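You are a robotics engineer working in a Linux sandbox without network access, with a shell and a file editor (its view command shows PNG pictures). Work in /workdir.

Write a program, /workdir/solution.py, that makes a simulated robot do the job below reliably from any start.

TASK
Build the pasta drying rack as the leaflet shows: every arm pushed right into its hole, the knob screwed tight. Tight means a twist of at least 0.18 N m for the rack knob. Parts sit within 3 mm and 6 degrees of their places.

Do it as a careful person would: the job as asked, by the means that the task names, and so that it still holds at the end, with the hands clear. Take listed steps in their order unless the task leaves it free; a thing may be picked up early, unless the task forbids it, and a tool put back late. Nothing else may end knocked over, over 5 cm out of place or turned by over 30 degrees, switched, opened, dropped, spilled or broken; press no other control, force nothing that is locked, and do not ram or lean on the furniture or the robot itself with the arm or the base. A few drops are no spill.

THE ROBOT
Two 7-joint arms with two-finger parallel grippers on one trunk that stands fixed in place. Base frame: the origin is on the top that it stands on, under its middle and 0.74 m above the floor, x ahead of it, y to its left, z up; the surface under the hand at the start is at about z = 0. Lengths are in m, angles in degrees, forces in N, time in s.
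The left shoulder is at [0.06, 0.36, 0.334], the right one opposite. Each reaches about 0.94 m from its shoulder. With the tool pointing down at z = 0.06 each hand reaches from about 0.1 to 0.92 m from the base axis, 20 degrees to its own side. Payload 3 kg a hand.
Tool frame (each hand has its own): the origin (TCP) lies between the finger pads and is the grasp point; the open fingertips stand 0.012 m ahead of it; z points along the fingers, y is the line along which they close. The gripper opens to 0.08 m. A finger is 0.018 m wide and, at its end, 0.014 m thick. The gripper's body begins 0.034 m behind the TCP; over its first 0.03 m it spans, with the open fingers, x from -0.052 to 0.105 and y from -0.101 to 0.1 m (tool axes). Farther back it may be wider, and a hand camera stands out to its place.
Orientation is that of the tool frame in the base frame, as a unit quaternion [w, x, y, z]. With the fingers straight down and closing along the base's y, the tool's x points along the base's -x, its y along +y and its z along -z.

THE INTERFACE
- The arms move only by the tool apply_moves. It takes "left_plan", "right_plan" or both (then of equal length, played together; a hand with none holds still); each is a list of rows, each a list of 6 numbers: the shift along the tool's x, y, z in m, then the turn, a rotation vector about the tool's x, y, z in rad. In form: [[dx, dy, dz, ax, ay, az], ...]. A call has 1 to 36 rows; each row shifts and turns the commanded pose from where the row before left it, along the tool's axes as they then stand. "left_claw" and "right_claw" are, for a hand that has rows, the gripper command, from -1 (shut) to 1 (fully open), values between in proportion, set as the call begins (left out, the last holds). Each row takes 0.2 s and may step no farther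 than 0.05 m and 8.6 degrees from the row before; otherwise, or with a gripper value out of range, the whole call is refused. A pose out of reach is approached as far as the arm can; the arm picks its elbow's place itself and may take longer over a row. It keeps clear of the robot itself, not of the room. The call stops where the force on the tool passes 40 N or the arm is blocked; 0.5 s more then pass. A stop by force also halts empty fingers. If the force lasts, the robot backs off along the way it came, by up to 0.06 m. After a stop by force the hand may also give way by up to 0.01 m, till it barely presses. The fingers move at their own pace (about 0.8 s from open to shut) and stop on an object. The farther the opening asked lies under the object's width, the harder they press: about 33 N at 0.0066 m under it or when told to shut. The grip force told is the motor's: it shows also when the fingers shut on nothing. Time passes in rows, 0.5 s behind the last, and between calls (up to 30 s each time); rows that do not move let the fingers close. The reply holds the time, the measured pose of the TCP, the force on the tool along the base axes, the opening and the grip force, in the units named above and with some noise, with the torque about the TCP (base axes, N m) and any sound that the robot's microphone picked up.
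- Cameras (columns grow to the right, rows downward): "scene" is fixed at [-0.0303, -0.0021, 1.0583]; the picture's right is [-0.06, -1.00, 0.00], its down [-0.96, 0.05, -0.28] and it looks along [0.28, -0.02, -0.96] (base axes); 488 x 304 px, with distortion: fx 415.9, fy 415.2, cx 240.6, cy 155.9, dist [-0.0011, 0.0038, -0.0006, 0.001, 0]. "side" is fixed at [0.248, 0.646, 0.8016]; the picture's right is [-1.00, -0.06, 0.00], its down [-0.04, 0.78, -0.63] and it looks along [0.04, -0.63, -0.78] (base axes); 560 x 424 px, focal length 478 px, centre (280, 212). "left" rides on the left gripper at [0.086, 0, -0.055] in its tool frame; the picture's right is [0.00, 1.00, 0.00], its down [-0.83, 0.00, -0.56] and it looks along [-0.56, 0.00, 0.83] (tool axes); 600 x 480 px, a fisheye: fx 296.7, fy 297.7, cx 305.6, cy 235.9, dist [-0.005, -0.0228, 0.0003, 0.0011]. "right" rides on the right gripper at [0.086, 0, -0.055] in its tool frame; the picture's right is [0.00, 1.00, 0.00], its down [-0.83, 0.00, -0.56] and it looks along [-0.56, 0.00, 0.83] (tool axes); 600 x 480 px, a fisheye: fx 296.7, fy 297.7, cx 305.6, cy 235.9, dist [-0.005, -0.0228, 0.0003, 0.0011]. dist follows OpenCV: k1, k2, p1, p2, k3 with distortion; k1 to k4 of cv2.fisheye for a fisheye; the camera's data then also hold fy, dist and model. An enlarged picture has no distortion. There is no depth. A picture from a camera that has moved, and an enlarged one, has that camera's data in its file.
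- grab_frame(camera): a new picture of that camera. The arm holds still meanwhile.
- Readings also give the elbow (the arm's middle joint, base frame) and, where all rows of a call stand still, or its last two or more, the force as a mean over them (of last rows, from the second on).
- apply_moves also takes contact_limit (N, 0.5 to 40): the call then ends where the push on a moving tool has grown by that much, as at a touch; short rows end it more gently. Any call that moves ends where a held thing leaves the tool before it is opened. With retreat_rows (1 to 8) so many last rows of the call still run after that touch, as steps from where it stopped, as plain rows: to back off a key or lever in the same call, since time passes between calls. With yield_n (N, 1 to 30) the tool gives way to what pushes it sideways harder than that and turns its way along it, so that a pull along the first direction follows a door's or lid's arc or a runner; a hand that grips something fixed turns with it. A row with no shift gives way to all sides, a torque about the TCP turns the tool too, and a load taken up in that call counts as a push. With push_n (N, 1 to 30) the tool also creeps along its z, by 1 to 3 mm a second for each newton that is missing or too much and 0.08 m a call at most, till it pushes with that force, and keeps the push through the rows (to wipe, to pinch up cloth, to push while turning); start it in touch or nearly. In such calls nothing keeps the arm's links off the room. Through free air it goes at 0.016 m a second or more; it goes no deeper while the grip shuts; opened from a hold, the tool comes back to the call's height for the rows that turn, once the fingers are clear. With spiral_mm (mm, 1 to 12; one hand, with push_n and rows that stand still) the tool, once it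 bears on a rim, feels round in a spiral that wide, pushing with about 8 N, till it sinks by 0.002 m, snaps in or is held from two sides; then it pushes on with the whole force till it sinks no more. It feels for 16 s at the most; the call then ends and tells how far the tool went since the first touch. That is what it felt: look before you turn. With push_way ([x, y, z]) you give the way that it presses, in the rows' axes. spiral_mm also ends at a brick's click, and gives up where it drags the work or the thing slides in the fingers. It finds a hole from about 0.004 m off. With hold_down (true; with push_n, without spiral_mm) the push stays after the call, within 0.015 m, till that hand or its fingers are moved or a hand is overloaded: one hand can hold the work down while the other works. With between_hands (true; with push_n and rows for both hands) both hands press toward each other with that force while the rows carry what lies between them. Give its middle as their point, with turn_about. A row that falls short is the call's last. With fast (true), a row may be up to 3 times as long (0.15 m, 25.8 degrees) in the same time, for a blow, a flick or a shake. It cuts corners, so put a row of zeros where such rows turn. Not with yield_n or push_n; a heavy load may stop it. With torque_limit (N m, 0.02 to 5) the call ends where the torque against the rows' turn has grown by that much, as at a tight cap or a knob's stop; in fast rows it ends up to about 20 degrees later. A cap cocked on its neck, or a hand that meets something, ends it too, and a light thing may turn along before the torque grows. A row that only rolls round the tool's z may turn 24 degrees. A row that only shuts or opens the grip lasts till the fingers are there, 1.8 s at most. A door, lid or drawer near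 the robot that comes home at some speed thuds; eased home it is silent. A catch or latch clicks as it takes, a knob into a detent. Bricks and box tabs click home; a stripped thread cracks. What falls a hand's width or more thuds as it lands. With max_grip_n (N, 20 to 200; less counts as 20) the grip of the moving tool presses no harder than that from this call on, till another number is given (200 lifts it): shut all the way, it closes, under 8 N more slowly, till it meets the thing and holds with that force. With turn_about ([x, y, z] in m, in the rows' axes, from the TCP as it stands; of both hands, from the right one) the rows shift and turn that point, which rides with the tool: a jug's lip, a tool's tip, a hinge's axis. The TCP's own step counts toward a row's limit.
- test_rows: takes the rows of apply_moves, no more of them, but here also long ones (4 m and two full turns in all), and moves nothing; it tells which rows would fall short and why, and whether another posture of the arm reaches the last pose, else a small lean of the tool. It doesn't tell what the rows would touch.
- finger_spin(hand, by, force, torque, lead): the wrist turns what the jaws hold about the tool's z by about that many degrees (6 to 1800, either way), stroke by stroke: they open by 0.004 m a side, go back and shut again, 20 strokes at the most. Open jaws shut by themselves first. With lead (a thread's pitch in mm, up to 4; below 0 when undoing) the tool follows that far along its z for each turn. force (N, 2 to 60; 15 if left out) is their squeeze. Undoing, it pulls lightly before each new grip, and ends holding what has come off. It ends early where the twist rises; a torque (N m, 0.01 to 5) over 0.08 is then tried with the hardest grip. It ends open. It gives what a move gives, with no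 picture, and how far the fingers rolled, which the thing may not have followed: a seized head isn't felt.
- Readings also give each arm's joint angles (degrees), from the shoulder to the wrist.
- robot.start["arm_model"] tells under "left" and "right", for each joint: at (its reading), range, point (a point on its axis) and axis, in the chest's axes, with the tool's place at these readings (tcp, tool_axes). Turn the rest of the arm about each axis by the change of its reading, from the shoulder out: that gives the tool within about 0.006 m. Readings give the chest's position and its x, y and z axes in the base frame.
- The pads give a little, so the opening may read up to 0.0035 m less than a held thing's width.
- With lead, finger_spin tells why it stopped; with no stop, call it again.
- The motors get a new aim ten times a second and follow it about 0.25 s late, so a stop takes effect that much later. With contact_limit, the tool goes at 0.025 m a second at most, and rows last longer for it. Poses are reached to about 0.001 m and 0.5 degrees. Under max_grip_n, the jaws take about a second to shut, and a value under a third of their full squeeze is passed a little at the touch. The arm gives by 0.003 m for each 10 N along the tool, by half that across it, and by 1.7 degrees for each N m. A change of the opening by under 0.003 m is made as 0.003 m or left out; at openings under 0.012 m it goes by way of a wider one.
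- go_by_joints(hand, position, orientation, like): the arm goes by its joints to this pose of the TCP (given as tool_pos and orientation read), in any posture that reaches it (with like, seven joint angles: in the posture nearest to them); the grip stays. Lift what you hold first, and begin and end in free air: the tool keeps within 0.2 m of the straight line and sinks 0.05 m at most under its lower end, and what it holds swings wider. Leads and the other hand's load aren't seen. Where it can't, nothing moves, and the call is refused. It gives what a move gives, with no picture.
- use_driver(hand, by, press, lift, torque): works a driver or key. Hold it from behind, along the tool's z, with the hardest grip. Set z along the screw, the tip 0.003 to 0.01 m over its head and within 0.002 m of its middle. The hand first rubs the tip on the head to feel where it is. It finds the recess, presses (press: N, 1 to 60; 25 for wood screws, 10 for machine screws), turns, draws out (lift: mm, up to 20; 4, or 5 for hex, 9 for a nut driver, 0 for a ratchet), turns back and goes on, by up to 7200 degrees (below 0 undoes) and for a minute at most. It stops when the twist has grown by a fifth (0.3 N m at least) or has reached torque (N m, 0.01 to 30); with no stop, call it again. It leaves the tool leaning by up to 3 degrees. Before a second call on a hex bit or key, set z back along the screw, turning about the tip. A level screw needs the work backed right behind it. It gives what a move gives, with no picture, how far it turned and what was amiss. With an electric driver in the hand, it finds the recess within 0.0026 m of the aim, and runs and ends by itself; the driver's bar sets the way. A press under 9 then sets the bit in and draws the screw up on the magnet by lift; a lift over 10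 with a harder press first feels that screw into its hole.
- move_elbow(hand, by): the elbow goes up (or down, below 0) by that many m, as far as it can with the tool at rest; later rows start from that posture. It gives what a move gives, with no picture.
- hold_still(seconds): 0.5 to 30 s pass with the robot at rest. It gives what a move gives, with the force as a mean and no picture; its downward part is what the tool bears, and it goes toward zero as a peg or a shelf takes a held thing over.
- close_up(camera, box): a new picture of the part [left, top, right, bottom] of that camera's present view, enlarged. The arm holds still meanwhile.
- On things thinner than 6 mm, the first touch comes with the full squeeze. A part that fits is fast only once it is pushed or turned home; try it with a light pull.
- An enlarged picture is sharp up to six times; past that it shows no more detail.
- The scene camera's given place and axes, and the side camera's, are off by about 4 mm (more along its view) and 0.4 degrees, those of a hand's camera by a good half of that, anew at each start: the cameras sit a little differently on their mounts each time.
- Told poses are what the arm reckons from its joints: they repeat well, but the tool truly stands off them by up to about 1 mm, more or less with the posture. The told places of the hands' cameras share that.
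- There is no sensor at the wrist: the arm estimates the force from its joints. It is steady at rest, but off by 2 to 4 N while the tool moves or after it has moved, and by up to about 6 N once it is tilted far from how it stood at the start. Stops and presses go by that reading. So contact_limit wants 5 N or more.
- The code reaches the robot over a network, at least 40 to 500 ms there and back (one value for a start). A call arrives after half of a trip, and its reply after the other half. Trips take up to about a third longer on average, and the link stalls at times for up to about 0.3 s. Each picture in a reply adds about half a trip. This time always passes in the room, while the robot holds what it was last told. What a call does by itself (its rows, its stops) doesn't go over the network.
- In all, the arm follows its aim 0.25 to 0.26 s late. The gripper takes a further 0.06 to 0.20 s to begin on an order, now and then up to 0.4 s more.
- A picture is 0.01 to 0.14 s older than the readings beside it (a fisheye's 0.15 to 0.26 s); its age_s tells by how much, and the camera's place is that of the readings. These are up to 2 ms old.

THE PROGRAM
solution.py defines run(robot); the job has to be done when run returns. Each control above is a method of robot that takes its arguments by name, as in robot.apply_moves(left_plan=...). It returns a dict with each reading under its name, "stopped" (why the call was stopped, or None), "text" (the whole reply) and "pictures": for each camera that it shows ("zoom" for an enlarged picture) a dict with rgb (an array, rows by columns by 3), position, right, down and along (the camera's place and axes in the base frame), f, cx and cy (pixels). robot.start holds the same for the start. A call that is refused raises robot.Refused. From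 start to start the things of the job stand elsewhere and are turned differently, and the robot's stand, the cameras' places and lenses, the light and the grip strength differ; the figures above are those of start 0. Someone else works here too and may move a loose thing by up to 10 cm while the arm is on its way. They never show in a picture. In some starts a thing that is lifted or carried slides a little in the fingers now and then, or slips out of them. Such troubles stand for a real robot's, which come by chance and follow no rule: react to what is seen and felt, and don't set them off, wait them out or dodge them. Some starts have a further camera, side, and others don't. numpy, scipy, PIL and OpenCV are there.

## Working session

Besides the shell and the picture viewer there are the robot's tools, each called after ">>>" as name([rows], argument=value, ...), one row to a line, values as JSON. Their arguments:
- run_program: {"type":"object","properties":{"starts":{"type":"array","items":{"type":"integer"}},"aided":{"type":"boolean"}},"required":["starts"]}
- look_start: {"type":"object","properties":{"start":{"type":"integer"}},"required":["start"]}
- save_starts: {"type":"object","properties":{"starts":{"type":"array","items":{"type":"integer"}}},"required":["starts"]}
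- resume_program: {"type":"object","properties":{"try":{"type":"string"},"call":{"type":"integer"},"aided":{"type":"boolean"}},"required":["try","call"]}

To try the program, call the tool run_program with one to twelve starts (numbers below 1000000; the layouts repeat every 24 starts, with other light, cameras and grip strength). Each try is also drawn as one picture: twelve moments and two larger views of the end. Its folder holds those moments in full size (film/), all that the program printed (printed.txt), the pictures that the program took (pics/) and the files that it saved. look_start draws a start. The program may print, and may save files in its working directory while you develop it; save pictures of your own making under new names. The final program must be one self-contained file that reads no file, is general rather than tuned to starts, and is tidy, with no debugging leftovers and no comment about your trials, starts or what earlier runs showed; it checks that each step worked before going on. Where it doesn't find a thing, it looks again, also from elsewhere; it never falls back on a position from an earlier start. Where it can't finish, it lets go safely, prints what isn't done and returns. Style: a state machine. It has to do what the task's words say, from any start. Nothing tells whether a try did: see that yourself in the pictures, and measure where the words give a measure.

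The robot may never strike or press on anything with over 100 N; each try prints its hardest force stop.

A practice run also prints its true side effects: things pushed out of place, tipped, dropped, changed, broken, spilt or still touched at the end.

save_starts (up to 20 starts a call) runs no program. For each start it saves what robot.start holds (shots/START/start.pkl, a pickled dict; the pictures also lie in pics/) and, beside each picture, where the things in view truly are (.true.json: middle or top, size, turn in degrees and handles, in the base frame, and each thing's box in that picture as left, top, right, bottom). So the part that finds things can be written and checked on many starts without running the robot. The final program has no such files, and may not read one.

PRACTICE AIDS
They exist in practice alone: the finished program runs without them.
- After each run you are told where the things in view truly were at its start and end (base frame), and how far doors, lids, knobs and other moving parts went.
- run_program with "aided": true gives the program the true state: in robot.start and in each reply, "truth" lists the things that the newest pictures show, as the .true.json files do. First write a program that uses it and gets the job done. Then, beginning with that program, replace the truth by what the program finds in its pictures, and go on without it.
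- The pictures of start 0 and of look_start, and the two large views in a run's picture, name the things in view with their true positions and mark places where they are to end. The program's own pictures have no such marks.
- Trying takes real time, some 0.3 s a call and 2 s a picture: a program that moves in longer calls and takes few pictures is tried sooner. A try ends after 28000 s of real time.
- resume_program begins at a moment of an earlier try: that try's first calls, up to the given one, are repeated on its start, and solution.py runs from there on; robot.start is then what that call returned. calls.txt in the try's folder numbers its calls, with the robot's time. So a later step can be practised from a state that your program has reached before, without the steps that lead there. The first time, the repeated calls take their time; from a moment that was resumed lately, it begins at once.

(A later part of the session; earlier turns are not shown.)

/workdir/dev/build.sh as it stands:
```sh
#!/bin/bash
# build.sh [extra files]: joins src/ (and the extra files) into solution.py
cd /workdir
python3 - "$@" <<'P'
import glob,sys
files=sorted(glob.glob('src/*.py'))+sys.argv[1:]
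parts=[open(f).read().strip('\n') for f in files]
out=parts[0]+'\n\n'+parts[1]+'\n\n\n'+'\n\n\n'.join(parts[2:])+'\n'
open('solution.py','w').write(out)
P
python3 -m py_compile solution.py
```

```bash
cd /workdir && cat dev/hook.py dev/off.py dev/sim.py dev/resume.sh dev/ed.py py; ls runs; cat dev/truth.py
```

```text
import time as _time, json as _json, os as _os
_log = open('log.txt', 'w'); _mlog = open('moves.txt', 'w'); _t0 = _time.time(); _n = [0]; _job = [None]; _truth = [[]]
def _say(*a):
    print(f"{_time.time()-_t0:5.0f} {_job[0].body.reading['time']:6.1f} c{_n[0]}", *a, file=_log, flush=True)
def _mm(v): return np.round(np.asarray(v) * 1000, 1).tolist()
class _Spy:
    def __init__(self, robot): self.r = robot; self.start = robot.start; self.Refused = robot.Refused
    def __getattr__(self, name):
        f = getattr(self.r, name)
        def call(**k):
            try: out = f(**k)
            except self.Refused as e:
                _say('REFUSED', name, str(e)[:300]); raise
            _n[0] += 1
            if out.get('truth'): _truth[0] = out['truth']
            if 'left_tool_pos' in out:
                h = k.get('hand') or ('left' if 'left_plan' in k else 'right' if 'right_plan' in k else _job[0].worker.hand if _job[0].worker else 'left')
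                rows = k.get(h + '_plan', [])
                print(_n[0], f"{out['time']:.1f}", name[:5], h[0], len(rows), _mm(out[h + '_tool_pos']), np.round(out[h + '_orientation'], 4).tolist(), 'F', out[h + '_force'], 'M', out[h + '_moment'], 'w', out[h + '_width'], 'q', out[h + '_joint angles'], (out.get('stopped') or '')[:300], file=_mlog, flush=True)
            if out.get('stopped'): _say('STOP', name, out['stopped'][:110].split('; the comm')[0])
            if name == 'finger_spin': _say('SPIN', k, [l for l in out['text'].split('\n') if not l.startswith(('left_', 'right_', 'chest', 'time'))], [x for x in out if not x.startswith(('left_', 'right_', 'chest', 'time'))], out[k['hand'] + '_tool_pos'], out[k['hand'] + '_moment'])
            for line in out.get('text', '').split('\n'):
                if 'sound' in line.lower() or 'heard' in line.lower(): _say('SOUND', line[:200])
            return out
        return call
def _draw(fit, tag):
    ims = []
    for p in fit.pictures:
        im = (255 * (p.rgb / 255.0) ** 0.7).astype(np.uint8).copy()
        t = Trace(p, fit.shape, fit.pose, np.eye(3), fit.others)
        if len(t.points):
            miss, clear = p.edges.nearest(t.pixels, t.normals, 2)
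            for (u, v), a, c in zip(t.pixels, miss, clear):
                cv2.circle(im, (int(u * 16), int(v * 16)), 20, (0, 255, 255) if c > 0.4 and abs(a) < 1.5 else (255, 0, 255), -1, cv2.LINE_AA, 4)
        ims.append(cv2.resize(im, (600, 600)))
    cv2.imwrite(f'f{_n[0]:04d}_{tag}.jpg', np.hstack(ims)[..., ::-1])
_refine = Fit.refine
def _logged(self):
    import sys
    out = _refine(self); f = sys._getframe(1)
    if f.f_code.co_name == 'search': f = f.f_back
    if f.f_code.co_name in ('fit', 'fit_stand', '<listcomp>'): f = f.f_back
    who = f.f_code.co_name
    if who != 'find_parts':
        o = self.offset(); tr = ''
        if _truth[0]:
            t = min(_truth[0], key=lambda t: np.linalg.norm((np.array(t['centre']) - (self.pose.p if self.shape.top < 0.2 else self.pose.p + 0.141 * UP))))
            tr = f"true {t['name'][-9:]} {_mm(self.pose.p - t['centre'])} yaw {t['yaw']} tilt {t['tilt']}"
        _say(f'  fit {who} q{self.quality:.2f} s{self.seen:.2f} p{_mm(self.pose.p)} d{_mm(o[:3])} {np.degrees(o[3:]).round(1).tolist()} yaw{np.degrees(bearing(self.pose.x)):.1f}', tr)
        _draw(self, who)
    return out
Fit.refine = _logged
def _wrap(cls, name, fmt):
    f = getattr(cls, name)
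    def g(self, *a, **k):
        try: out = f(self, *a, **k)
        except Setback as e:
            if cls is Job: _say('SETBACK', name, e)
            raise
        fmt(self, a, out); return out
    setattr(cls, name, g)
def _parts(j): return ' '.join(f"{p.kind.name[:3]}({p.pose.p[0]:.3f},{p.pose.p[1]:.3f},{p.pose.p[2]*1e3:.0f},q{p.quality:.2f})" for p in j.bench.parts)
def _state(name):
    def fmt(j, a, out):
        extra = ''
        if name == 'choose' and out is State.PICK:
            e = j.errand; extra = f"{e.part.kind.name} {_mm(e.part.pose.p)} {e.reach.hand} {e.then.name} {e.hole} score {e.score:.2f} q{np.degrees(e.reach.posture).round().tolist()}"
        if name == 'search': extra = _parts(j)
        if name == 'survey': r = j.bench.room; extra = f'{r.front:.3f} {r.right:.3f} {r.left:.3f} {r.leaflet}'
        if name == 'calibrate': extra = str({h: (_mm(j.body.correction[h].p), np.degrees(rotvec(j.body.correction[h].R)).round(2).tolist()) for h in HANDS}) + f' yaw {np.degrees(bearing(j.bench.rack.pose.x)):.1f}'
        _say(name.upper(), '->', out.name, extra)
        j.state = out; _dump(j, f'k{_n[0]:04d}_{out.name}.pkl')
    return fmt
for _s in State:
    if _s is not State.END: _wrap(Job, _s.name.lower(), _state(_s.name.lower()))
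_wrap(Worker, 'feel', lambda w, a, out: _say('  feel left', round(out * 1000, 1), 'F', w.body.force(w.hand).tolist(), 'off', _mm((a[0].inverse() * w.tool).p)))
_wrap(Worker, 'grope', lambda w, a, out: _say('  grope', out, _mm(w.tool.p), w.body.force(w.hand).tolist()))
_wrap(Job, 'enter', lambda j, a, out: _say('  enter', out, 'F', j.worker.force.tolist()))
_wrap(Gauge, 'arm', lambda g, a, out: _say('  arm', a[0], out, 'PROUD' if a[0] in g.rack.proud else ''))
_wrap(Worker, 'press', lambda w, a, out: _say('  pressed', w.force.tolist(), round((w.tool.p - a[0].p) @ a[1] * 1000, 1)))
_wrap(Worker, 'take', lambda w, a, out: _say('  shut', w.body.opening(w.hand)))
_wrap(Worker, 'travel', lambda w, a, out: _say('  at', w.hand, f'{a[0].score:.2f}', _mm(w.tool.p), 'dq', np.degrees(np.abs(w.body.joints(w.hand) - a[0].posture).max()).round()))
import pickle as _pickle, gzip as _gzip
def _dump(j, path):
    names = {id(v): k for k, v in globals().items() if isinstance(v, (Kind, Shape)) or (isinstance(v, type) and v.__module__ == Job.__module__)}
    class P(_pickle.Pickler):
        def persistent_id(self, o):
            if isinstance(o, State): return ('state', o.name)
            if isinstance(o, _Spy): return ('robot', '')
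            if isinstance(o, BaseException) or o is j.body.reading: return ('none', '')
            if isinstance(o, np.ndarray) and o.dtype == np.uint8 and o.ndim == 3: return ('none', '')
            if id(o) in names: return ('global', names[id(o)])
    with _gzip.open(path, 'wb', 1) as f: P(f).dump(j)
def _load(path, robot):
    class U(_pickle.Unpickler):
        def persistent_load(self, t): return State[t[1]] if t[0] == 'state' else robot if t[0] == 'robot' else None if t[0] == 'none' else globals()[t[1]]
    j = U(_gzip.open(path, 'rb')).load(); j.body.reading = robot.start
    return j
def run(robot):
    if globals().get('_CKPT'):
        j = _job[0] = _load(_CKPT, _Spy(robot)); _n[0] = int(_os.path.basename(_CKPT)[1:5]); j.body.reading = j.body.robot.hold_still(seconds=0.5)
    else:
        j = _job[0] = Job(_Spy(robot))
    _pre = globals().get('_prepare')
    if _pre: _pre(j)
    j.run()
    if j.bench: cv2.imwrite('bare.png', j.bench.bare.astype(np.uint8) * 255)
"""offline helpers: load a checkpoint without a robot"""
import mod, pickle, gzip, glob, numpy as np, types, truth
m = mod.load()
class Fake:
    class Refused(Exception): pass
def load(path, s):
    class U(pickle.Unpickler):
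        def persistent_load(self, t): return m.State[t[1]] if t[0] == 'state' else Fake() if t[0] == 'robot' else None if t[0] == 'none' else getattr(m, t[1])
        def find_class(self, module, name):
            return getattr(m, name) if hasattr(m, name) and not module.startswith(('numpy', 'collections', 'builtins')) else super().find_class(module, name)
    j = U(gzip.open(path, 'rb')).load()
    j.body.reading = dict(pickle.load(open(f'/workdir/shots/{s % 24}/start.pkl', 'rb')))
    for h in m.HANDS: j.body.reading[h + '_joint angles'] = np.degrees(m.PARKED)
    return j
def bench_of(s):
    for d in sorted(glob.glob(f'/workdir/runs/*_start{s}'))[::-1]:
        f = glob.glob(d + '/k*_MOVE_STAND.pkl')
        if f: return load(sorted(f)[0], s)
def compare(j, s):
    T = truth.load(s % 24); out = []
    for p in j.bench.parts:
        t = min(T, key=lambda t: np.linalg.norm(np.array(t['centre']) - p.pose.p))
        d = (p.pose.p - t['centre']) * 1000
        ok = all(w in t['name'] for w in p.kind.name.split())
        tilt = np.degrees(p.tilt) if p.kind is not m.ARM else 0
        if not ok or np.abs(d).max() > 4 or (p.kind is not m.ARM and abs(tilt - t['tilt']) > 7): out.append(f"{p.kind.name} {p.pose.p.round(3)} vs {t['name']} d{d.round(1)} tilt {tilt:.0f}/{t['tilt']} q{p.quality:.2f}")
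    return out
import json, cv2
def picture(run, n, j, hand=None):
    d = json.load(open(f'/workdir/runs/{run}/pics/{n:03d}_zoom.json')); d['rgb'] = cv2.imread(f'/workdir/runs/{run}/pics/{n:03d}_zoom.png')[..., ::-1].copy()
    return m.Picture(d, j.body.correction[hand] if hand else None)
"""plans a whole build without a robot"""
from off import *
import sys, time
def simulate(s, seed=0, verbose=False):
    j = bench_of(s); w, c, b, body = j.worker, j.chooser, j.bench, j.body; rack = b.rack
    w.rng = np.random.default_rng(seed); T = truth.load(s); notes = []; low = []; t0 = time.time(); stagings = 0
    def go(reach, what):
        if not reach: notes.append('NOREACH ' + what); return False
        low.append((round(float(reach.score), 2), what))
        body.reading[m.other_hand(reach.hand) + '_joint angles'] = np.degrees(m.PARKED)
        riding = m.finger_spheres(0.04)
        if w.held: riding = np.vstack([riding, w.held.spheres()])
        space = m.Space(body.arms[reach.hand], b.solids() + m.HEADROOM + w.other_arm(reach.hand, False), riding)
        here = body.joints(reach.hand)
        if not (space.route(here, reach.posture, w.rng) or space.route(here, reach.posture, w.rng, 0.008)): notes.append('NOPATH ' + what)
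        w.hand = reach.hand; body.reading[reach.hand + '_joint angles'] = np.degrees(reach.posture)
        return True
    site = c.better_site()
    if site: notes.append(f'stand {rack.pose.p[:2].round(3)}->{site.p[:2].round(3)}'); rack.pose = site
    fails = 0
    while rack.needs() and fails < 3 and stagings < 12:
        e = c.next_errand()
        if not e: fails += 1; notes.append(f'NONE h{rack.height} f{len(rack.filled)}'); continue
        name = f'{e.part.kind.name[:3]}{e.part.pose.p[:2].round(2)}{e.reach.hand[0]}'.replace(' ', ',')
        go(e.reach, 'take ' + name)
        t = min(T, key=lambda t: np.linalg.norm(np.array(t['centre']) - e.part.pose.p))
        b.parts.remove(e.part); w.held = m.Part(e.part.kind, e.reach.way.grip)
        if verbose: print(name, e.then.name, e.hole, round(float(e.reach.score), 2))
        if e.then is m.State.SET_DOWN:
            r = c.setting_down(w.hand, w.held); stagings += 1
            if not go(r, 'set ' + name): break
            p = r.way.goal * w.held.pose; k = w.held.kind
            notes.append(f'stage {name}>{p.p[:2].round(2)}' + (f'tilt{np.degrees(m.Part(k, p).tilt):.0f}' if k is not m.ARM and m.Part(k, p).tilt > 0.1 else ''))
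            p = m.Pose(m.flat(p.p) + (k.radius if k is m.ARM else k.half) * m.UP, m.axes(m.flat(p.z), m.UP) if k is m.ARM else None)
            b.parts.append(m.Part(k, p, handy=True))
        elif e.then is m.State.INSERT:
            if not go(c.insertion(w.hand, e.hole, [(w.held.pose, 0)]), f'ins{e.hole}'): break
            rack.filled.add(e.hole)
        else:
            if not go(c.threading(w.hand, w.held.pose), 'thread ' + name): break
            rack.height += 1
        w.held = None
    print(s, 'OK' if not rack.needs() else 'FAIL', f'{time.time()-t0:.0f}s', '; '.join(notes), '| low', sorted(low)[:3], flush=True)
if __name__ == '__main__':
    seed = int(sys.argv[1])
    for s in sys.argv[2:]: simulate(int(s), seed, len(sys.argv) == 3)
#!/bin/bash
# resume.sh <run dir> <checkpoint prefix> [extra files]
cd /workdir; f=$(ls /workdir/runs/$1/$2*.pkl | tail -1); shift; shift
echo "_CKPT = '$f'" > /tmp/ckpt.py; dev/build.sh dev/hook.py /tmp/ckpt.py "$@"; echo $f
def sub(f,a,b):
    f='/workdir/src/'+f; s=open(f).read(); assert s.count(a)==1,(f,s.count(a),a); open(f,'w').write(s.replace(a,b))
def cut(f,a,b,new):
    "replace from the start of a up to (not including) b"
    f='/workdir/src/'+f; s=open(f).read(); i=s.index(a); j=s.index(b,i) if b else len(s); open(f,'w').write(s[:i]+new+s[j:])
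#!/bin/bash
cd /workdir; OMP_NUM_THREADS=1 OPENBLAS_NUM_THREADS=1 PYTHONPATH=/workdir/dev:$PYTHONPATH exec python3 "$@"
003_start5
004_start5
005_start5
006_start5
007_start19
008_start19
009_start19
010_start19
011_start19
012_start19
013_start19
014_start5
015_start5
016_start0
016_start14
017_start19
018_start19
019_start19
020_start19
021_start19
022_start19
023_start19
024_start19
025_start19
026_start19
027_start19
028_start19
029_start19
030_start19
031_start19
032_start19
033_start19
034_start19
035_start19
036_start0
036_start1
036_start2
037_start10
037_start11
037_start12
037_start13
037_start14
037_start3
037_start4
037_start5
037_start6
037_start7
037_start8
037_start9
038_start12
import json,glob,sys
def load(s):
    out={}
    for f in glob.glob(f'/workdir/shots/{s}/pics/*.true.json'):
        for t in json.load(open(f))['things']:
            out[(t['name'],tuple(t['centre']))]=t
    return sorted(out.values(),key=lambda t:(t['name'],t['centre'][1]))
if __name__=='__main__':
  for s in range(24):
    print('---',s)
    T=load(s)
    for t in T:
        if t['name']!='rack arm': print('  ',t['name'],t['centre'],t['size'],t['yaw'],t['tilt'],t['foot_top_z'],{k:v for k,v in t.items() if k not in('name','centre','size','yaw','tilt','foot_top_z','box')})
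    print('   arms',[(t['centre'][0],t['centre'][1],t['yaw']) for t in T if t['name']=='rack arm'])
```

```bash
cd /workdir && cat /tmp/stop.py; ls /tmp/*.py; ls runs/037_start3 | head -30; ls runs/037_start3/pics | head
```

```text
Job.move_stand = lambda self: State.END
/tmp/ckpt.py
/tmp/col.py
/tmp/col2.py
/tmp/corr.py
/tmp/hm.py
/tmp/ov.py
/tmp/ov2.py
/tmp/stop.py
/tmp/t1.py
/tmp/t10.py
/tmp/t11.py
/tmp/t12.py
/tmp/t13.py
/tmp/t14.py
/tmp/t15.py
/tmp/t16.py
/tmp/t17.py
/tmp/t18.py
/tmp/t19.py
/tmp/t2.py
/tmp/t20.py
/tmp/t21.py
/tmp/t22.py
/tmp/t23.py
/tmp/t3.py
/tmp/t4.py
/tmp/t5.py
/tmp/t6.py
/tmp/t7.py
/tmp/t8.py
/tmp/t9.py
/tmp/t_wrist.py
/tmp/x.py
bare.png
calls.txt
f0008_spot_stand.jpg
f0013_calibrate.jpg
f0017_calibrate.jpg
f0021_calibrate.jpg
f0028_calibrate.jpg
f0032_calibrate.jpg
f0036_calibrate.jpg
f0036_square_bearing.jpg
f0038_stand.jpg
film
film.png
k0006_FIND_STAND.pkl
k0008_CALIBRATE.pkl
k0008_CHOOSE.pkl
k0038_CHOOSE.pkl
k0038_SEARCH.pkl
k0069_CHOOSE.pkl
k0069_MOVE_STAND.pkl
log.txt
moves.txt
pics
printed.txt
solution.py
000_left.json
000_left.png
000_right.json
000_right.png
000_scene.json
000_scene.png
000_side.json
000_side.png
006_left.json
006_left.png
```

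```bash
cd /workdir && dev/build.sh dev/hook.py /tmp/stop.py && echo ok
```

```text
ok
```

>>> run_program(starts=[0,1,2,13,15,16,17,18,19,20,21,22])

```text
start 0: the program ran to its end; ended at 120 s after 71 calls; force stops 0; side effects: none; picture: runs/039_start0/film.png
truly, at the start (base frame, m): pasta rack stand middle [0.226, -0.043, 0.141], turned 176.0 degrees; green rack hub middle [0.029, 0.1, 0.013], turned -106.0 degrees; rack arm middle [0.34, 0.34, 0.024], turned 0.0 degrees; rack arm middle [0.334, -0.232, 0.024], turned 1.0 degrees; rack arm middle [0.34, 0.3, 0.024], turned 0.0 degrees; rack arm middle [0.334, -0.272, 0.024], turned 1.0 degrees; rack spacer middle [0.215, -0.2, 0.019], turned -124.0 degrees; white rack hub middle [0.198, 0.33, 0.021], turned -60.0 degrees; rack arm middle [0.34, 0.26, 0.024], turned 0.0 degrees; rack arm middle [0.335, -0.312, 0.024], turned 1.0 degrees; rack arm middle [0.34, 0.22, 0.024], turned 0.0 degrees; rack arm middle [0.335, -0.352, 0.024], turned 1.0 degrees; rack spacer middle [0.303, -0.169, 0.011], turned 6.0 degrees; red rack hub middle [0.198, 0.24, 0.021], turned -30.0 degrees; rack arm middle [0.34, 0.18, 0.024], turned 0.0 degrees; rack arm middle [0.336, -0.392, 0.024], turned 1.0 degrees
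truly, at the end (base frame, m): pasta rack stand middle [0.226, -0.043, 0.141], turned 176.0 degrees; green rack hub middle [0.029, 0.1, 0.013], turned -106.0 degrees; rack arm middle [0.34, 0.34, 0.024], turned 0.0 degrees; rack arm middle [0.334, -0.232, 0.024], turned 1.0 degrees; rack arm middle [0.34, 0.3, 0.024], turned 0.0 degrees; rack arm middle [0.334, -0.272, 0.024], turned 1.0 degrees; rack spacer middle [0.215, -0.2, 0.019], turned -124.0 degrees; white rack hub middle [0.198, 0.33, 0.021], turned -60.0 degrees; rack arm middle [0.34, 0.26, 0.024], turned 0.0 degrees; rack arm middle [0.335, -0.312, 0.024], turned 1.0 degrees; rack arm middle [0.34, 0.22, 0.024], turned 0.0 degrees; rack arm middle [0.335, -0.352, 0.024], turned 1.0 degrees; rack spacer middle [0.303, -0.169, 0.011], turned 6.0 degrees; red rack hub middle [0.198, 0.24, 0.021], turned -30.0 degrees; rack arm middle [0.34, 0.18, 0.024], turned 0.0 degrees; rack arm middle [0.336, -0.392, 0.024], turned 1.0 degrees

start 1: the program ran to its end; ended at 134 s after 67 calls; force stops 0; side effects: none; picture: runs/039_start1/film.png
truly, at the start (base frame, m): pasta rack stand middle [0.29, 0.015, 0.141], turned -90.0 degrees; green rack hub middle [0.162, 0.157, 0.013], turned -41.0 degrees; rack arm middle [0.39, 0.39, 0.024], turned 0.0 degrees; rack arm middle [0.39, -0.175, 0.024], turned 0.0 degrees; rack arm middle [0.39, 0.35, 0.024], turned 0.0 degrees; rack arm middle [0.39, -0.215, 0.024], turned 0.0 degrees; rack spacer middle [0.396, -0.11, 0.011], turned -122.0 degrees; white rack hub middle [0.067, 0.207, 0.013], turned -83.0 degrees; rack arm middle [0.39, 0.31, 0.024], turned 0.0 degrees; rack arm middle [0.39, -0.255, 0.024], turned 0.0 degrees;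 rack arm middle [0.39, 0.27, 0.024], turned 0.0 degrees; rack arm middle [0.39, -0.295, 0.024], turned 0.0 degrees; rack spacer middle [0.314, -0.129, 0.016], turned -91.0 degrees; red rack hub middle [0.213, 0.354, 0.021], turned 72.0 degrees; rack arm middle [0.39, 0.23, 0.024], turned 0.0 degrees; rack arm middle [0.39, -0.335, 0.024], turned 0.0 degrees
truly, at the end (base frame, m): pasta rack stand middle [0.29, 0.015, 0.141], turned -90.0 degrees; green rack hub middle [0.162, 0.157, 0.013], turned -41.0 degrees; rack arm middle [0.39, 0.39, 0.024], turned 0.0 degrees; rack arm middle [0.39, -0.175, 0.024], turned 0.0 degrees; rack arm middle [0.39, 0.35, 0.024], turned 0.0 degrees; rack arm middle [0.39, -0.215, 0.024], turned 0.0 degrees; rack spacer middle [0.396, -0.11, 0.011], turned -122.0 degrees; white rack hub middle [0.067, 0.207, 0.013], turned -83.0 degrees; rack arm middle [0.39, 0.31, 0.024], turned 0.0 degrees; rack arm middle [0.39, -0.255, 0.024], turned 0.0 degrees; rack arm middle [0.39, 0.27, 0.024], turned 0.0 degrees; rack arm middle [0.39, -0.295, 0.024], turned 0.0 degrees; rack spacer middle [0.314, -0.129, 0.016], turned -91.0 degrees; red rack hub middle [0.213, 0.354, 0.021], turned 72.0 degrees; rack arm middle [0.39, 0.23, 0.024], turned 0.0 degrees; rack arm middle [0.39, -0.335, 0.024], turned 0.0 degrees

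start 2: the program ran to its end; ended at 155 s after 74 calls; force stops 0; side effects: none; picture: runs/039_start2/film.png
truly, at the start (base frame, m): pasta rack stand middle [0.342, -0.159, 0.141], turned -168.0 degrees; green rack hub middle [0.199, 0.028, 0.02], turned 75.0 degrees; rack arm middle [0.39, 0.24, 0.024], turned 0.0 degrees; rack arm middle [0.371, -0.321, 0.024], turned 5.0 degrees; rack arm middle [0.39, 0.2, 0.024], turned 0.0 degrees; rack arm middle [0.375, -0.361, 0.024], turned 5.0 degrees; rack spacer middle [0.236, -0.383, 0.019], turned 145.0 degrees; white rack hub middle [0.241, 0.242, 0.021], turned 91.0 degrees; rack arm middle [0.39, 0.16, 0.024], turned 0.0 degrees; rack arm middle [0.379, -0.401, 0.024], turned 5.0 degrees; rack arm middle [0.39, 0.12, 0.024], turned 0.0 degrees; rack arm middle [0.382, -0.441, 0.024], turned 5.0 degrees; rack spacer middle [0.266, -0.457, 0.019], turned 149.0 degrees; red rack hub middle [0.054, 0.179, 0.013], turned 120.0 degrees; rack arm middle [0.39, 0.08, 0.024], turned 0.0 degrees; rack arm middle [0.386, -0.481, 0.024], turned 5.0 degrees
truly, at the end (base frame, m): pasta rack stand middle [0.342, -0.159, 0.141], turned -168.0 degrees; green rack hub middle [0.199, 0.028, 0.02], turned 75.0 degrees; rack arm middle [0.39, 0.24, 0.024], turned 0.0 degrees; rack arm middle [0.371, -0.321, 0.024], turned 5.0 degrees; rack arm middle [0.39, 0.2, 0.024], turned 0.0 degrees; rack arm middle [0.375, -0.361, 0.024], turned 5.0 degrees; rack spacer middle [0.236, -0.383, 0.019], turned 145.0 degrees; white rack hub middle [0.241, 0.242, 0.021], turned 91.0 degrees; rack arm middle [0.39, 0.16, 0.024], turned 0.0 degrees; rack arm middle [0.379, -0.401, 0.024], turned 5.0 degrees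; rack arm middle [0.39, 0.12, 0.024], turned 0.0 degrees; rack arm middle [0.382, -0.441, 0.024], turned 5.0 degrees; rack spacer middle [0.266, -0.457, 0.019], turned 149.0 degrees; red rack hub middle [0.054, 0.179, 0.013], turned 120.0 degrees; rack arm middle [0.39, 0.08, 0.024], turned 0.0 degrees; rack arm middle [0.386, -0.481, 0.024], turned 5.0 degrees

start 13: the program ran to its end; ended at 100 s after 66 calls; force stops 0; side effects: none; picture: runs/039_start13/film.png
truly, at the start (base frame, m): pasta rack stand middle [0.22, -0.141, 0.141], turned -69.0 degrees; green rack hub middle [0.248, 0.05, 0.021], turned -90.0 degrees; rack arm middle [0.39, 0.24, 0.024], turned 0.0 degrees; rack arm middle [0.389, -0.331, 0.024], turned 0.0 degrees; rack arm middle [0.39, 0.2, 0.024], turned 0.0 degrees; rack arm middle [0.389, -0.371, 0.024], turned 0.0 degrees; rack spacer middle [0.223, -0.354, 0.019], turned 57.0 degrees; white rack hub middle [0.248, 0.23, 0.021], turned -60.0 degrees; rack arm middle [0.39, 0.16, 0.024], turned 0.0 degrees; rack arm middle [0.388, -0.411, 0.024], turned 0.0 degrees; rack arm middle [0.39, 0.12, 0.024], turned 0.0 degrees; rack arm middle [0.388, -0.451, 0.024], turned 0.0 degrees; rack spacer middle [0.225, -0.288, 0.017], turned -102.0 degrees; red rack hub middle [0.196, 0.134, 0.019], turned -64.0 degrees; rack arm middle [0.39, 0.08, 0.024], turned 0.0 degrees; rack arm middle [0.388, -0.491, 0.024], turned 0.0 degrees
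truly, at the end (base frame, m): pasta rack stand middle [0.22, -0.141, 0.141], turned -69.0 degrees; green rack hub middle [0.248, 0.05, 0.021], turned -90.0 degrees; rack arm middle [0.39, 0.24, 0.024], turned 0.0 degrees; rack arm middle [0.389, -0.331, 0.024], turned 0.0 degrees; rack arm middle [0.39, 0.2, 0.024], turned 0.0 degrees; rack arm middle [0.389, -0.371, 0.024], turned 0.0 degrees; rack spacer middle [0.223, -0.354, 0.019], turned 57.0 degrees; white rack hub middle [0.248, 0.23, 0.021], turned -60.0 degrees; rack arm middle [0.39, 0.16, 0.024], turned 0.0 degrees; rack arm middle [0.388, -0.411, 0.024], turned 0.0 degrees; rack arm middle [0.39, 0.12, 0.024], turned 0.0 degrees; rack arm middle [0.388, -0.451, 0.024], turned 0.0 degrees; rack spacer middle [0.225, -0.288, 0.017], turned -102.0 degrees; red rack hub middle [0.196, 0.134, 0.019], turned -64.0 degrees; rack arm middle [0.39, 0.08, 0.024], turned 0.0 degrees; rack arm middle [0.388, -0.491, 0.024], turned 0.0 degrees

start 15: the program ran to its end; ended at 92 s after 61 calls; force stops 0; side effects: none; picture: runs/039_start15/film.png
truly, at the start (base frame, m): pasta rack stand middle [0.253, -0.129, 0.141], turned 162.0 degrees; green rack hub middle [0.155, 0.036, 0.013], turned 7.0 degrees; rack arm middle [0.39, 0.24, 0.024], turned 0.0 degrees; rack arm middle [0.381, -0.339, 0.024], turned -4.0 degrees; rack arm middle [0.39, 0.2, 0.024], turned 0.0 degrees; rack arm middle [0.378, -0.379, 0.024], turned -4.0 degrees; rack spacer middle [0.264, -0.371, 0.019], turned 12.0 degrees; white rack hub middle [0.087, 0.184, 0.013], turned 114.0 degrees; rack arm middle [0.39, 0.16, 0.024], turned 0.0 degrees; rack arm middle [0.376, -0.419, 0.024], turned -4.0 degrees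; rack arm middle [0.39, 0.12, 0.024], turned 0.0 degrees; rack arm middle [0.373, -0.458, 0.024], turned -4.0 degrees; rack spacer middle [0.247, -0.313, 0.019], turned 127.0 degrees; red rack hub middle [0.251, 0.078, 0.021], turned -5.0 degrees; rack arm middle [0.39, 0.08, 0.024], turned 0.0 degrees; rack arm middle [0.37, -0.498, 0.024], turned -4.0 degrees
truly, at the end (base frame, m): pasta rack stand middle [0.253, -0.129, 0.141], turned 162.0 degrees; green rack hub middle [0.155, 0.036, 0.013], turned 7.0 degrees; rack arm middle [0.39, 0.24, 0.024], turned 0.0 degrees; rack arm middle [0.381, -0.339, 0.024], turned -4.0 degrees; rack arm middle [0.39, 0.2, 0.024], turned 0.0 degrees; rack arm middle [0.378, -0.379, 0.024], turned -4.0 degrees; rack spacer middle [0.264, -0.371, 0.019], turned 12.0 degrees; white rack hub middle [0.087, 0.184, 0.013], turned 114.0 degrees; rack arm middle [0.39, 0.16, 0.024], turned 0.0 degrees; rack arm middle [0.376, -0.419, 0.024], turned -4.0 degrees; rack arm middle [0.39, 0.12, 0.024], turned 0.0 degrees; rack arm middle [0.373, -0.458, 0.024], turned -4.0 degrees; rack spacer middle [0.247, -0.313, 0.019], turned 127.0 degrees; red rack hub middle [0.251, 0.078, 0.021], turned -5.0 degrees; rack arm middle [0.39, 0.08, 0.024], turned 0.0 degrees; rack arm middle [0.37, -0.498, 0.024], turned -4.0 degrees

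start 16: the program ran to its end; ended at 148 s after 89 calls; force stops 0; side effects: none; picture: runs/039_start16/film.png
truly, at the start (base frame, m): pasta rack stand middle [0.293, -0.105, 0.141], turned 180.0 degrees; green rack hub middle [0.183, 0.04, 0.017], turned 14.0 degrees; rack arm middle [0.39, 0.24, 0.024], turned 0.0 degrees; rack arm middle [0.373, -0.318, 0.024], turned 4.0 degrees; rack arm middle [0.39, 0.2, 0.024], turned 0.0 degrees; rack arm middle [0.375, -0.358, 0.024], turned 4.0 degrees; rack spacer middle [0.243, -0.416, 0.019], turned 67.0 degrees; white rack hub middle [0.248, 0.23, 0.021], turned -60.0 degrees; rack arm middle [0.39, 0.16, 0.024], turned 0.0 degrees; rack arm middle [0.378, -0.398, 0.024], turned 4.0 degrees; rack arm middle [0.39, 0.12, 0.024], turned 0.0 degrees; rack arm middle [0.381, -0.438, 0.024], turned 4.0 degrees; rack spacer middle [0.444, -0.265, 0.015], turned -144.0 degrees; red rack hub middle [0.077, 0.165, 0.013], turned 75.0 degrees; rack arm middle [0.39, 0.08, 0.024], turned 0.0 degrees; rack arm middle [0.384, -0.478, 0.024], turned 4.0 degrees
truly, at the end (base frame, m): pasta rack stand middle [0.293, -0.105, 0.141], turned 180.0 degrees; green rack hub middle [0.183, 0.04, 0.017], turned 14.0 degrees; rack arm middle [0.39, 0.24, 0.024], turned 0.0 degrees; rack arm middle [0.373, -0.318, 0.024], turned 4.0 degrees; rack arm middle [0.39, 0.2, 0.024], turned 0.0 degrees; rack arm middle [0.375, -0.358, 0.024], turned 4.0 degrees; rack spacer middle [0.243, -0.416, 0.019], turned 67.0 degrees; white rack hub middle [0.248, 0.23, 0.021], turned -60.0 degrees; rack arm middle [0.39, 0.16, 0.024], turned 0.0 degrees; rack arm middle [0.378, -0.398, 0.024], turned 4.0 degrees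; rack arm middle [0.39, 0.12, 0.024], turned 0.0 degrees; rack arm middle [0.381, -0.438, 0.024], turned 4.0 degrees; rack spacer middle [0.444, -0.265, 0.015], turned -144.0 degrees; red rack hub middle [0.077, 0.165, 0.013], turned 75.0 degrees; rack arm middle [0.39, 0.08, 0.024], turned 0.0 degrees; rack arm middle [0.384, -0.478, 0.024], turned 4.0 degrees

start 17: the program ran to its end; ended at 107 s after 69 calls; force stops 0; side effects: none; picture: runs/039_start17/film.png
truly, at the start (base frame, m): pasta rack stand middle [0.282, 0.076, 0.141], turned -169.0 degrees; green rack hub middle [0.248, 0.25, 0.021], turned -90.0 degrees; rack arm middle [0.39, 0.44, 0.024], turned 0.0 degrees; rack arm middle [0.39, -0.125, 0.024], turned 0.0 degrees; rack arm middle [0.39, 0.4, 0.024], turned 0.0 degrees; rack arm middle [0.39, -0.165, 0.024], turned 0.0 degrees; rack spacer middle [0.228, -0.139, 0.019], turned 33.0 degrees; white rack hub middle [0.248, 0.43, 0.021], turned -60.0 degrees; rack arm middle [0.39, 0.36, 0.024], turned 0.0 degrees; rack arm middle [0.39, -0.205, 0.024], turned 0.0 degrees; rack arm middle [0.39, 0.32, 0.024], turned 0.0 degrees; rack arm middle [0.39, -0.245, 0.024], turned 0.0 degrees; rack spacer middle [0.241, -0.065, 0.011], turned -142.0 degrees; red rack hub middle [0.105, 0.201, 0.013], turned 137.0 degrees; rack arm middle [0.39, 0.28, 0.024], turned 0.0 degrees; rack arm middle [0.39, -0.285, 0.024], turned 0.0 degrees
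truly, at the end (base frame, m): pasta rack stand middle [0.282, 0.076, 0.141], turned -169.0 degrees; green rack hub middle [0.248, 0.25, 0.021], turned -90.0 degrees; rack arm middle [0.39, 0.44, 0.024], turned 0.0 degrees; rack arm middle [0.39, -0.125, 0.024], turned 0.0 degrees; rack arm middle [0.39, 0.4, 0.024], turned 0.0 degrees; rack arm middle [0.39, -0.165, 0.024], turned 0.0 degrees; rack spacer middle [0.228, -0.139, 0.019], turned 33.0 degrees; white rack hub middle [0.248, 0.43, 0.021], turned -60.0 degrees; rack arm middle [0.39, 0.36, 0.024], turned 0.0 degrees; rack arm middle [0.39, -0.205, 0.024], turned 0.0 degrees; rack arm middle [0.39, 0.32, 0.024], turned 0.0 degrees; rack arm middle [0.39, -0.245, 0.024], turned 0.0 degrees; rack spacer middle [0.241, -0.065, 0.011], turned -142.0 degrees; red rack hub middle [0.105, 0.201, 0.013], turned 137.0 degrees; rack arm middle [0.39, 0.28, 0.024], turned 0.0 degrees; rack arm middle [0.39, -0.285, 0.024], turned 0.0 degrees

start 18: the program ran to its end; ended at 119 s after 70 calls; force stops 0; side effects: none; picture: runs/039_start18/film.png
truly, at the start (base frame, m): pasta rack stand middle [0.219, 0.002, 0.141], turned 86.0 degrees; green rack hub middle [0.205, 0.148, 0.019], turned 176.0 degrees; rack arm middle [0.39, 0.39, 0.024], turned 0.0 degrees; rack arm middle [0.384, -0.174, 0.024], turned -5.0 degrees; rack arm middle [0.39, 0.35, 0.024], turned 0.0 degrees; rack arm middle [0.381, -0.214, 0.024], turned -5.0 degrees; rack spacer middle [0.241, -0.262, 0.019], turned -64.0 degrees; white rack hub middle [0.12, 0.173, 0.013], turned 150.0 degrees; rack arm middle [0.39, 0.31, 0.024], turned 0.0 degrees; rack arm middle [0.378, -0.254, 0.024], turned -5.0 degrees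; rack arm middle [0.39, 0.27, 0.024], turned 0.0 degrees; rack arm middle [0.374, -0.294, 0.024], turned -5.0 degrees; rack spacer middle [0.429, -0.132, 0.016], turned -85.0 degrees; red rack hub middle [0.248, 0.29, 0.021], turned -30.0 degrees; rack arm middle [0.39, 0.23, 0.024], turned 0.0 degrees; rack arm middle [0.371, -0.334, 0.024], turned -5.0 degrees
truly, at the end (base frame, m): pasta rack stand middle [0.219, 0.002, 0.141], turned 86.0 degrees; green rack hub middle [0.205, 0.148, 0.019], turned 176.0 degrees; rack arm middle [0.39, 0.39, 0.024], turned 0.0 degrees; rack arm middle [0.384, -0.174, 0.024], turned -5.0 degrees; rack arm middle [0.39, 0.35, 0.024], turned 0.0 degrees; rack arm middle [0.381, -0.214, 0.024], turned -5.0 degrees; rack spacer middle [0.241, -0.262, 0.019], turned -64.0 degrees; white rack hub middle [0.12, 0.173, 0.013], turned 150.0 degrees; rack arm middle [0.39, 0.31, 0.024], turned 0.0 degrees; rack arm middle [0.378, -0.254, 0.024], turned -5.0 degrees; rack arm middle [0.39, 0.27, 0.024], turned 0.0 degrees; rack arm middle [0.374, -0.294, 0.024], turned -5.0 degrees; rack spacer middle [0.429, -0.132, 0.016], turned -85.0 degrees; red rack hub middle [0.248, 0.29, 0.021], turned -30.0 degrees; rack arm middle [0.39, 0.23, 0.024], turned 0.0 degrees; rack arm middle [0.371, -0.334, 0.024], turned -5.0 degrees

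start 19: the program ran to its end; ended at 124 s after 67 calls; force stops 0; side effects: none; picture: runs/039_start19/film.png
truly, at the start (base frame, m): pasta rack stand middle [0.29, -0.016, 0.141], turned -179.0 degrees; green rack hub middle [0.146, 0.134, 0.013], turned 118.0 degrees; rack arm middle [0.39, 0.34, 0.024], turned 0.0 degrees; rack arm middle [0.396, -0.234, 0.024], turned 2.0 degrees; rack arm middle [0.39, 0.3, 0.024], turned 0.0 degrees; rack arm middle [0.397, -0.273, 0.024], turned 2.0 degrees; rack spacer middle [0.251, -0.23, 0.019], turned -111.0 degrees; white rack hub middle [0.248, 0.33, 0.021], turned -60.0 degrees; rack arm middle [0.39, 0.26, 0.024], turned 0.0 degrees; rack arm middle [0.398, -0.313, 0.024], turned 2.0 degrees; rack arm middle [0.39, 0.22, 0.024], turned 0.0 degrees; rack arm middle [0.4, -0.353, 0.024], turned 2.0 degrees; rack spacer middle [0.361, -0.192, 0.016], turned 17.0 degrees; red rack hub middle [0.248, 0.24, 0.021], turned -30.0 degrees; rack arm middle [0.39, 0.18, 0.024], turned 0.0 degrees; rack arm middle [0.401, -0.393, 0.024], turned 2.0 degrees
truly, at the end (base frame, m): pasta rack stand middle [0.29, -0.016, 0.141], turned -179.0 degrees; green rack hub middle [0.146, 0.134, 0.013], turned 118.0 degrees; rack arm middle [0.39, 0.34, 0.024], turned 0.0 degrees; rack arm middle [0.396, -0.234, 0.024], turned 2.0 degrees; rack arm middle [0.39, 0.3, 0.024], turned 0.0 degrees; rack arm middle [0.397, -0.273, 0.024], turned 2.0 degrees; rack spacer middle [0.251, -0.23, 0.019], turned -111.0 degrees; white rack hub middle [0.248, 0.33, 0.021], turned -60.0 degrees; rack arm middle [0.39, 0.26, 0.024], turned 0.0 degrees; rack arm middle [0.398, -0.313, 0.024], turned 2.0 degrees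; rack arm middle [0.39, 0.22, 0.024], turned 0.0 degrees; rack arm middle [0.4, -0.353, 0.024], turned 2.0 degrees; rack spacer middle [0.361, -0.192, 0.016], turned 17.0 degrees; red rack hub middle [0.248, 0.24, 0.021], turned -30.0 degrees; rack arm middle [0.39, 0.18, 0.024], turned 0.0 degrees; rack arm middle [0.401, -0.393, 0.024], turned 2.0 degrees

start 20: the program ran to its end; ended at 147 s after 89 calls; force stops 0; side effects: none; picture: runs/039_start20/film.png
truly, at the start (base frame, m): pasta rack stand middle [0.312, -0.118, 0.141], turned -86.0 degrees; green rack hub middle [0.133, 0.035, 0.013], turned -153.0 degrees; rack arm middle [0.39, 0.24, 0.024], turned 0.0 degrees; rack arm middle [0.39, -0.325, 0.024], turned 0.0 degrees; rack arm middle [0.39, 0.2, 0.024], turned 0.0 degrees; rack arm middle [0.39, -0.365, 0.024], turned 0.0 degrees; rack spacer middle [0.244, -0.265, 0.011], turned 102.0 degrees; white rack hub middle [0.246, 0.056, 0.021], turned 46.0 degrees; rack arm middle [0.39, 0.16, 0.024], turned 0.0 degrees; rack arm middle [0.39, -0.405, 0.024], turned 0.0 degrees; rack arm middle [0.39, 0.12, 0.024], turned 0.0 degrees; rack arm middle [0.39, -0.445, 0.024], turned 0.0 degrees; rack spacer middle [0.258, -0.371, 0.019], turned 91.0 degrees; red rack hub middle [0.094, 0.181, 0.013], turned 134.0 degrees; rack arm middle [0.39, 0.08, 0.024], turned 0.0 degrees; rack arm middle [0.39, -0.485, 0.024], turned 0.0 degrees
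truly, at the end (base frame, m): pasta rack stand middle [0.312, -0.118, 0.141], turned -86.0 degrees; green rack hub middle [0.133, 0.035, 0.013], turned -153.0 degrees; rack arm middle [0.39, 0.24, 0.024], turned 0.0 degrees; rack arm middle [0.39, -0.325, 0.024], turned 0.0 degrees; rack arm middle [0.39, 0.2, 0.024], turned 0.0 degrees; rack arm middle [0.39, -0.365, 0.024], turned 0.0 degrees; rack spacer middle [0.244, -0.265, 0.011], turned 102.0 degrees; white rack hub middle [0.246, 0.056, 0.021], turned 46.0 degrees; rack arm middle [0.39, 0.16, 0.024], turned 0.0 degrees; rack arm middle [0.39, -0.405, 0.024], turned 0.0 degrees; rack arm middle [0.39, 0.12, 0.024], turned 0.0 degrees; rack arm middle [0.39, -0.445, 0.024], turned 0.0 degrees; rack spacer middle [0.258, -0.371, 0.019], turned 91.0 degrees; red rack hub middle [0.094, 0.181, 0.013], turned 134.0 degrees; rack arm middle [0.39, 0.08, 0.024], turned 0.0 degrees; rack arm middle [0.39, -0.485, 0.024], turned 0.0 degrees

start 21: the program ran to its end; ended at 107 s after 62 calls; force stops 0; side effects: none; picture: runs/039_start21/film.png
truly, at the start (base frame, m): pasta rack stand middle [0.312, -0.127, 0.141], turned -85.0 degrees; green rack hub middle [0.131, 0.033, 0.013], turned 36.0 degrees; rack arm middle [0.39, 0.24, 0.024], turned 0.0 degrees; rack arm middle [0.39, -0.325, 0.024], turned 0.0 degrees; rack arm middle [0.39, 0.2, 0.024], turned 0.0 degrees; rack arm middle [0.39, -0.365, 0.024], turned 0.0 degrees; rack spacer middle [0.279, -0.262, 0.011], turned 162.0 degrees; white rack hub middle [0.248, 0.23, 0.021], turned -60.0 degrees; rack arm middle [0.39, 0.16, 0.024], turned 0.0 degrees; rack arm middle [0.39, -0.405, 0.024], turned 0.0 degrees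; rack arm middle [0.39, 0.12, 0.024], turned 0.0 degrees; rack arm middle [0.39, -0.445, 0.024], turned 0.0 degrees; rack spacer middle [0.449, -0.261, 0.011], turned 139.0 degrees; red rack hub middle [0.153, 0.18, 0.013], turned 8.0 degrees; rack arm middle [0.39, 0.08, 0.024], turned 0.0 degrees; rack arm middle [0.39, -0.485, 0.024], turned 0.0 degrees
truly, at the end (base frame, m): pasta rack stand middle [0.312, -0.127, 0.141], turned -85.0 degrees; green rack hub middle [0.131, 0.033, 0.013], turned 36.0 degrees; rack arm middle [0.39, 0.24, 0.024], turned 0.0 degrees; rack arm middle [0.39, -0.325, 0.024], turned 0.0 degrees; rack arm middle [0.39, 0.2, 0.024], turned 0.0 degrees; rack arm middle [0.39, -0.365, 0.024], turned 0.0 degrees; rack spacer middle [0.279, -0.262, 0.011], turned 162.0 degrees; white rack hub middle [0.248, 0.23, 0.021], turned -60.0 degrees; rack arm middle [0.39, 0.16, 0.024], turned 0.0 degrees; rack arm middle [0.39, -0.405, 0.024], turned 0.0 degrees; rack arm middle [0.39, 0.12, 0.024], turned 0.0 degrees; rack arm middle [0.39, -0.445, 0.024], turned 0.0 degrees; rack spacer middle [0.449, -0.261, 0.011], turned 139.0 degrees; red rack hub middle [0.153, 0.18, 0.013], turned 8.0 degrees; rack arm middle [0.39, 0.08, 0.024], turned 0.0 degrees; rack arm middle [0.39, -0.485, 0.024], turned 0.0 degrees

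start 22: the program ran to its end; ended at 122 s after 71 calls; force stops 0; side effects: none; picture: runs/039_start22/film.png
truly, at the start (base frame, m): pasta rack stand middle [0.223, -0.053, 0.141], turned 151.0 degrees; green rack hub middle [0.229, 0.147, 0.021], turned -15.0 degrees; rack arm middle [0.39, 0.34, 0.024], turned 0.0 degrees; rack arm middle [0.394, -0.233, 0.024], turned 3.0 degrees; rack arm middle [0.39, 0.3, 0.024], turned 0.0 degrees; rack arm middle [0.396, -0.273, 0.024], turned 3.0 degrees; rack spacer middle [0.389, -0.161, 0.011], turned -52.0 degrees; white rack hub middle [0.246, 0.351, 0.021], turned 40.0 degrees; rack arm middle [0.39, 0.26, 0.024], turned 0.0 degrees; rack arm middle [0.399, -0.312, 0.024], turned 3.0 degrees; rack arm middle [0.39, 0.22, 0.024], turned 0.0 degrees; rack arm middle [0.401, -0.352, 0.024], turned 3.0 degrees; rack spacer middle [0.231, -0.293, 0.019], turned 80.0 degrees; red rack hub middle [0.047, 0.142, 0.013], turned -127.0 degrees; rack arm middle [0.39, 0.18, 0.024], turned 0.0 degrees; rack arm middle [0.403, -0.392, 0.024], turned 3.0 degrees
truly, at the end (base frame, m): pasta rack stand middle [0.223, -0.053, 0.141], turned 151.0 degrees; green rack hub middle [0.229, 0.147, 0.021], turned -15.0 degrees; rack arm middle [0.39, 0.34, 0.024], turned 0.0 degrees; rack arm middle [0.394, -0.233, 0.024], turned 3.0 degrees; rack arm middle [0.39, 0.3, 0.024], turned 0.0 degrees; rack arm middle [0.396, -0.273, 0.024], turned 3.0 degrees; rack spacer middle [0.389, -0.161, 0.011], turned -52.0 degrees; white rack hub middle [0.246, 0.351, 0.021], turned 40.0 degrees; rack arm middle [0.39, 0.26, 0.024], turned 0.0 degrees; rack arm middle [0.399, -0.312, 0.024], turned 3.0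 degrees; rack arm middle [0.39, 0.22, 0.024], turned 0.0 degrees; rack arm middle [0.401, -0.352, 0.024], turned 3.0 degrees; rack spacer middle [0.231, -0.293, 0.019], turned 80.0 degrees; red rack hub middle [0.047, 0.142, 0.013], turned -127.0 degrees; rack arm middle [0.39, 0.18, 0.024], turned 0.0 degrees; rack arm middle [0.403, -0.392, 0.024], turned 3.0 degrees
```

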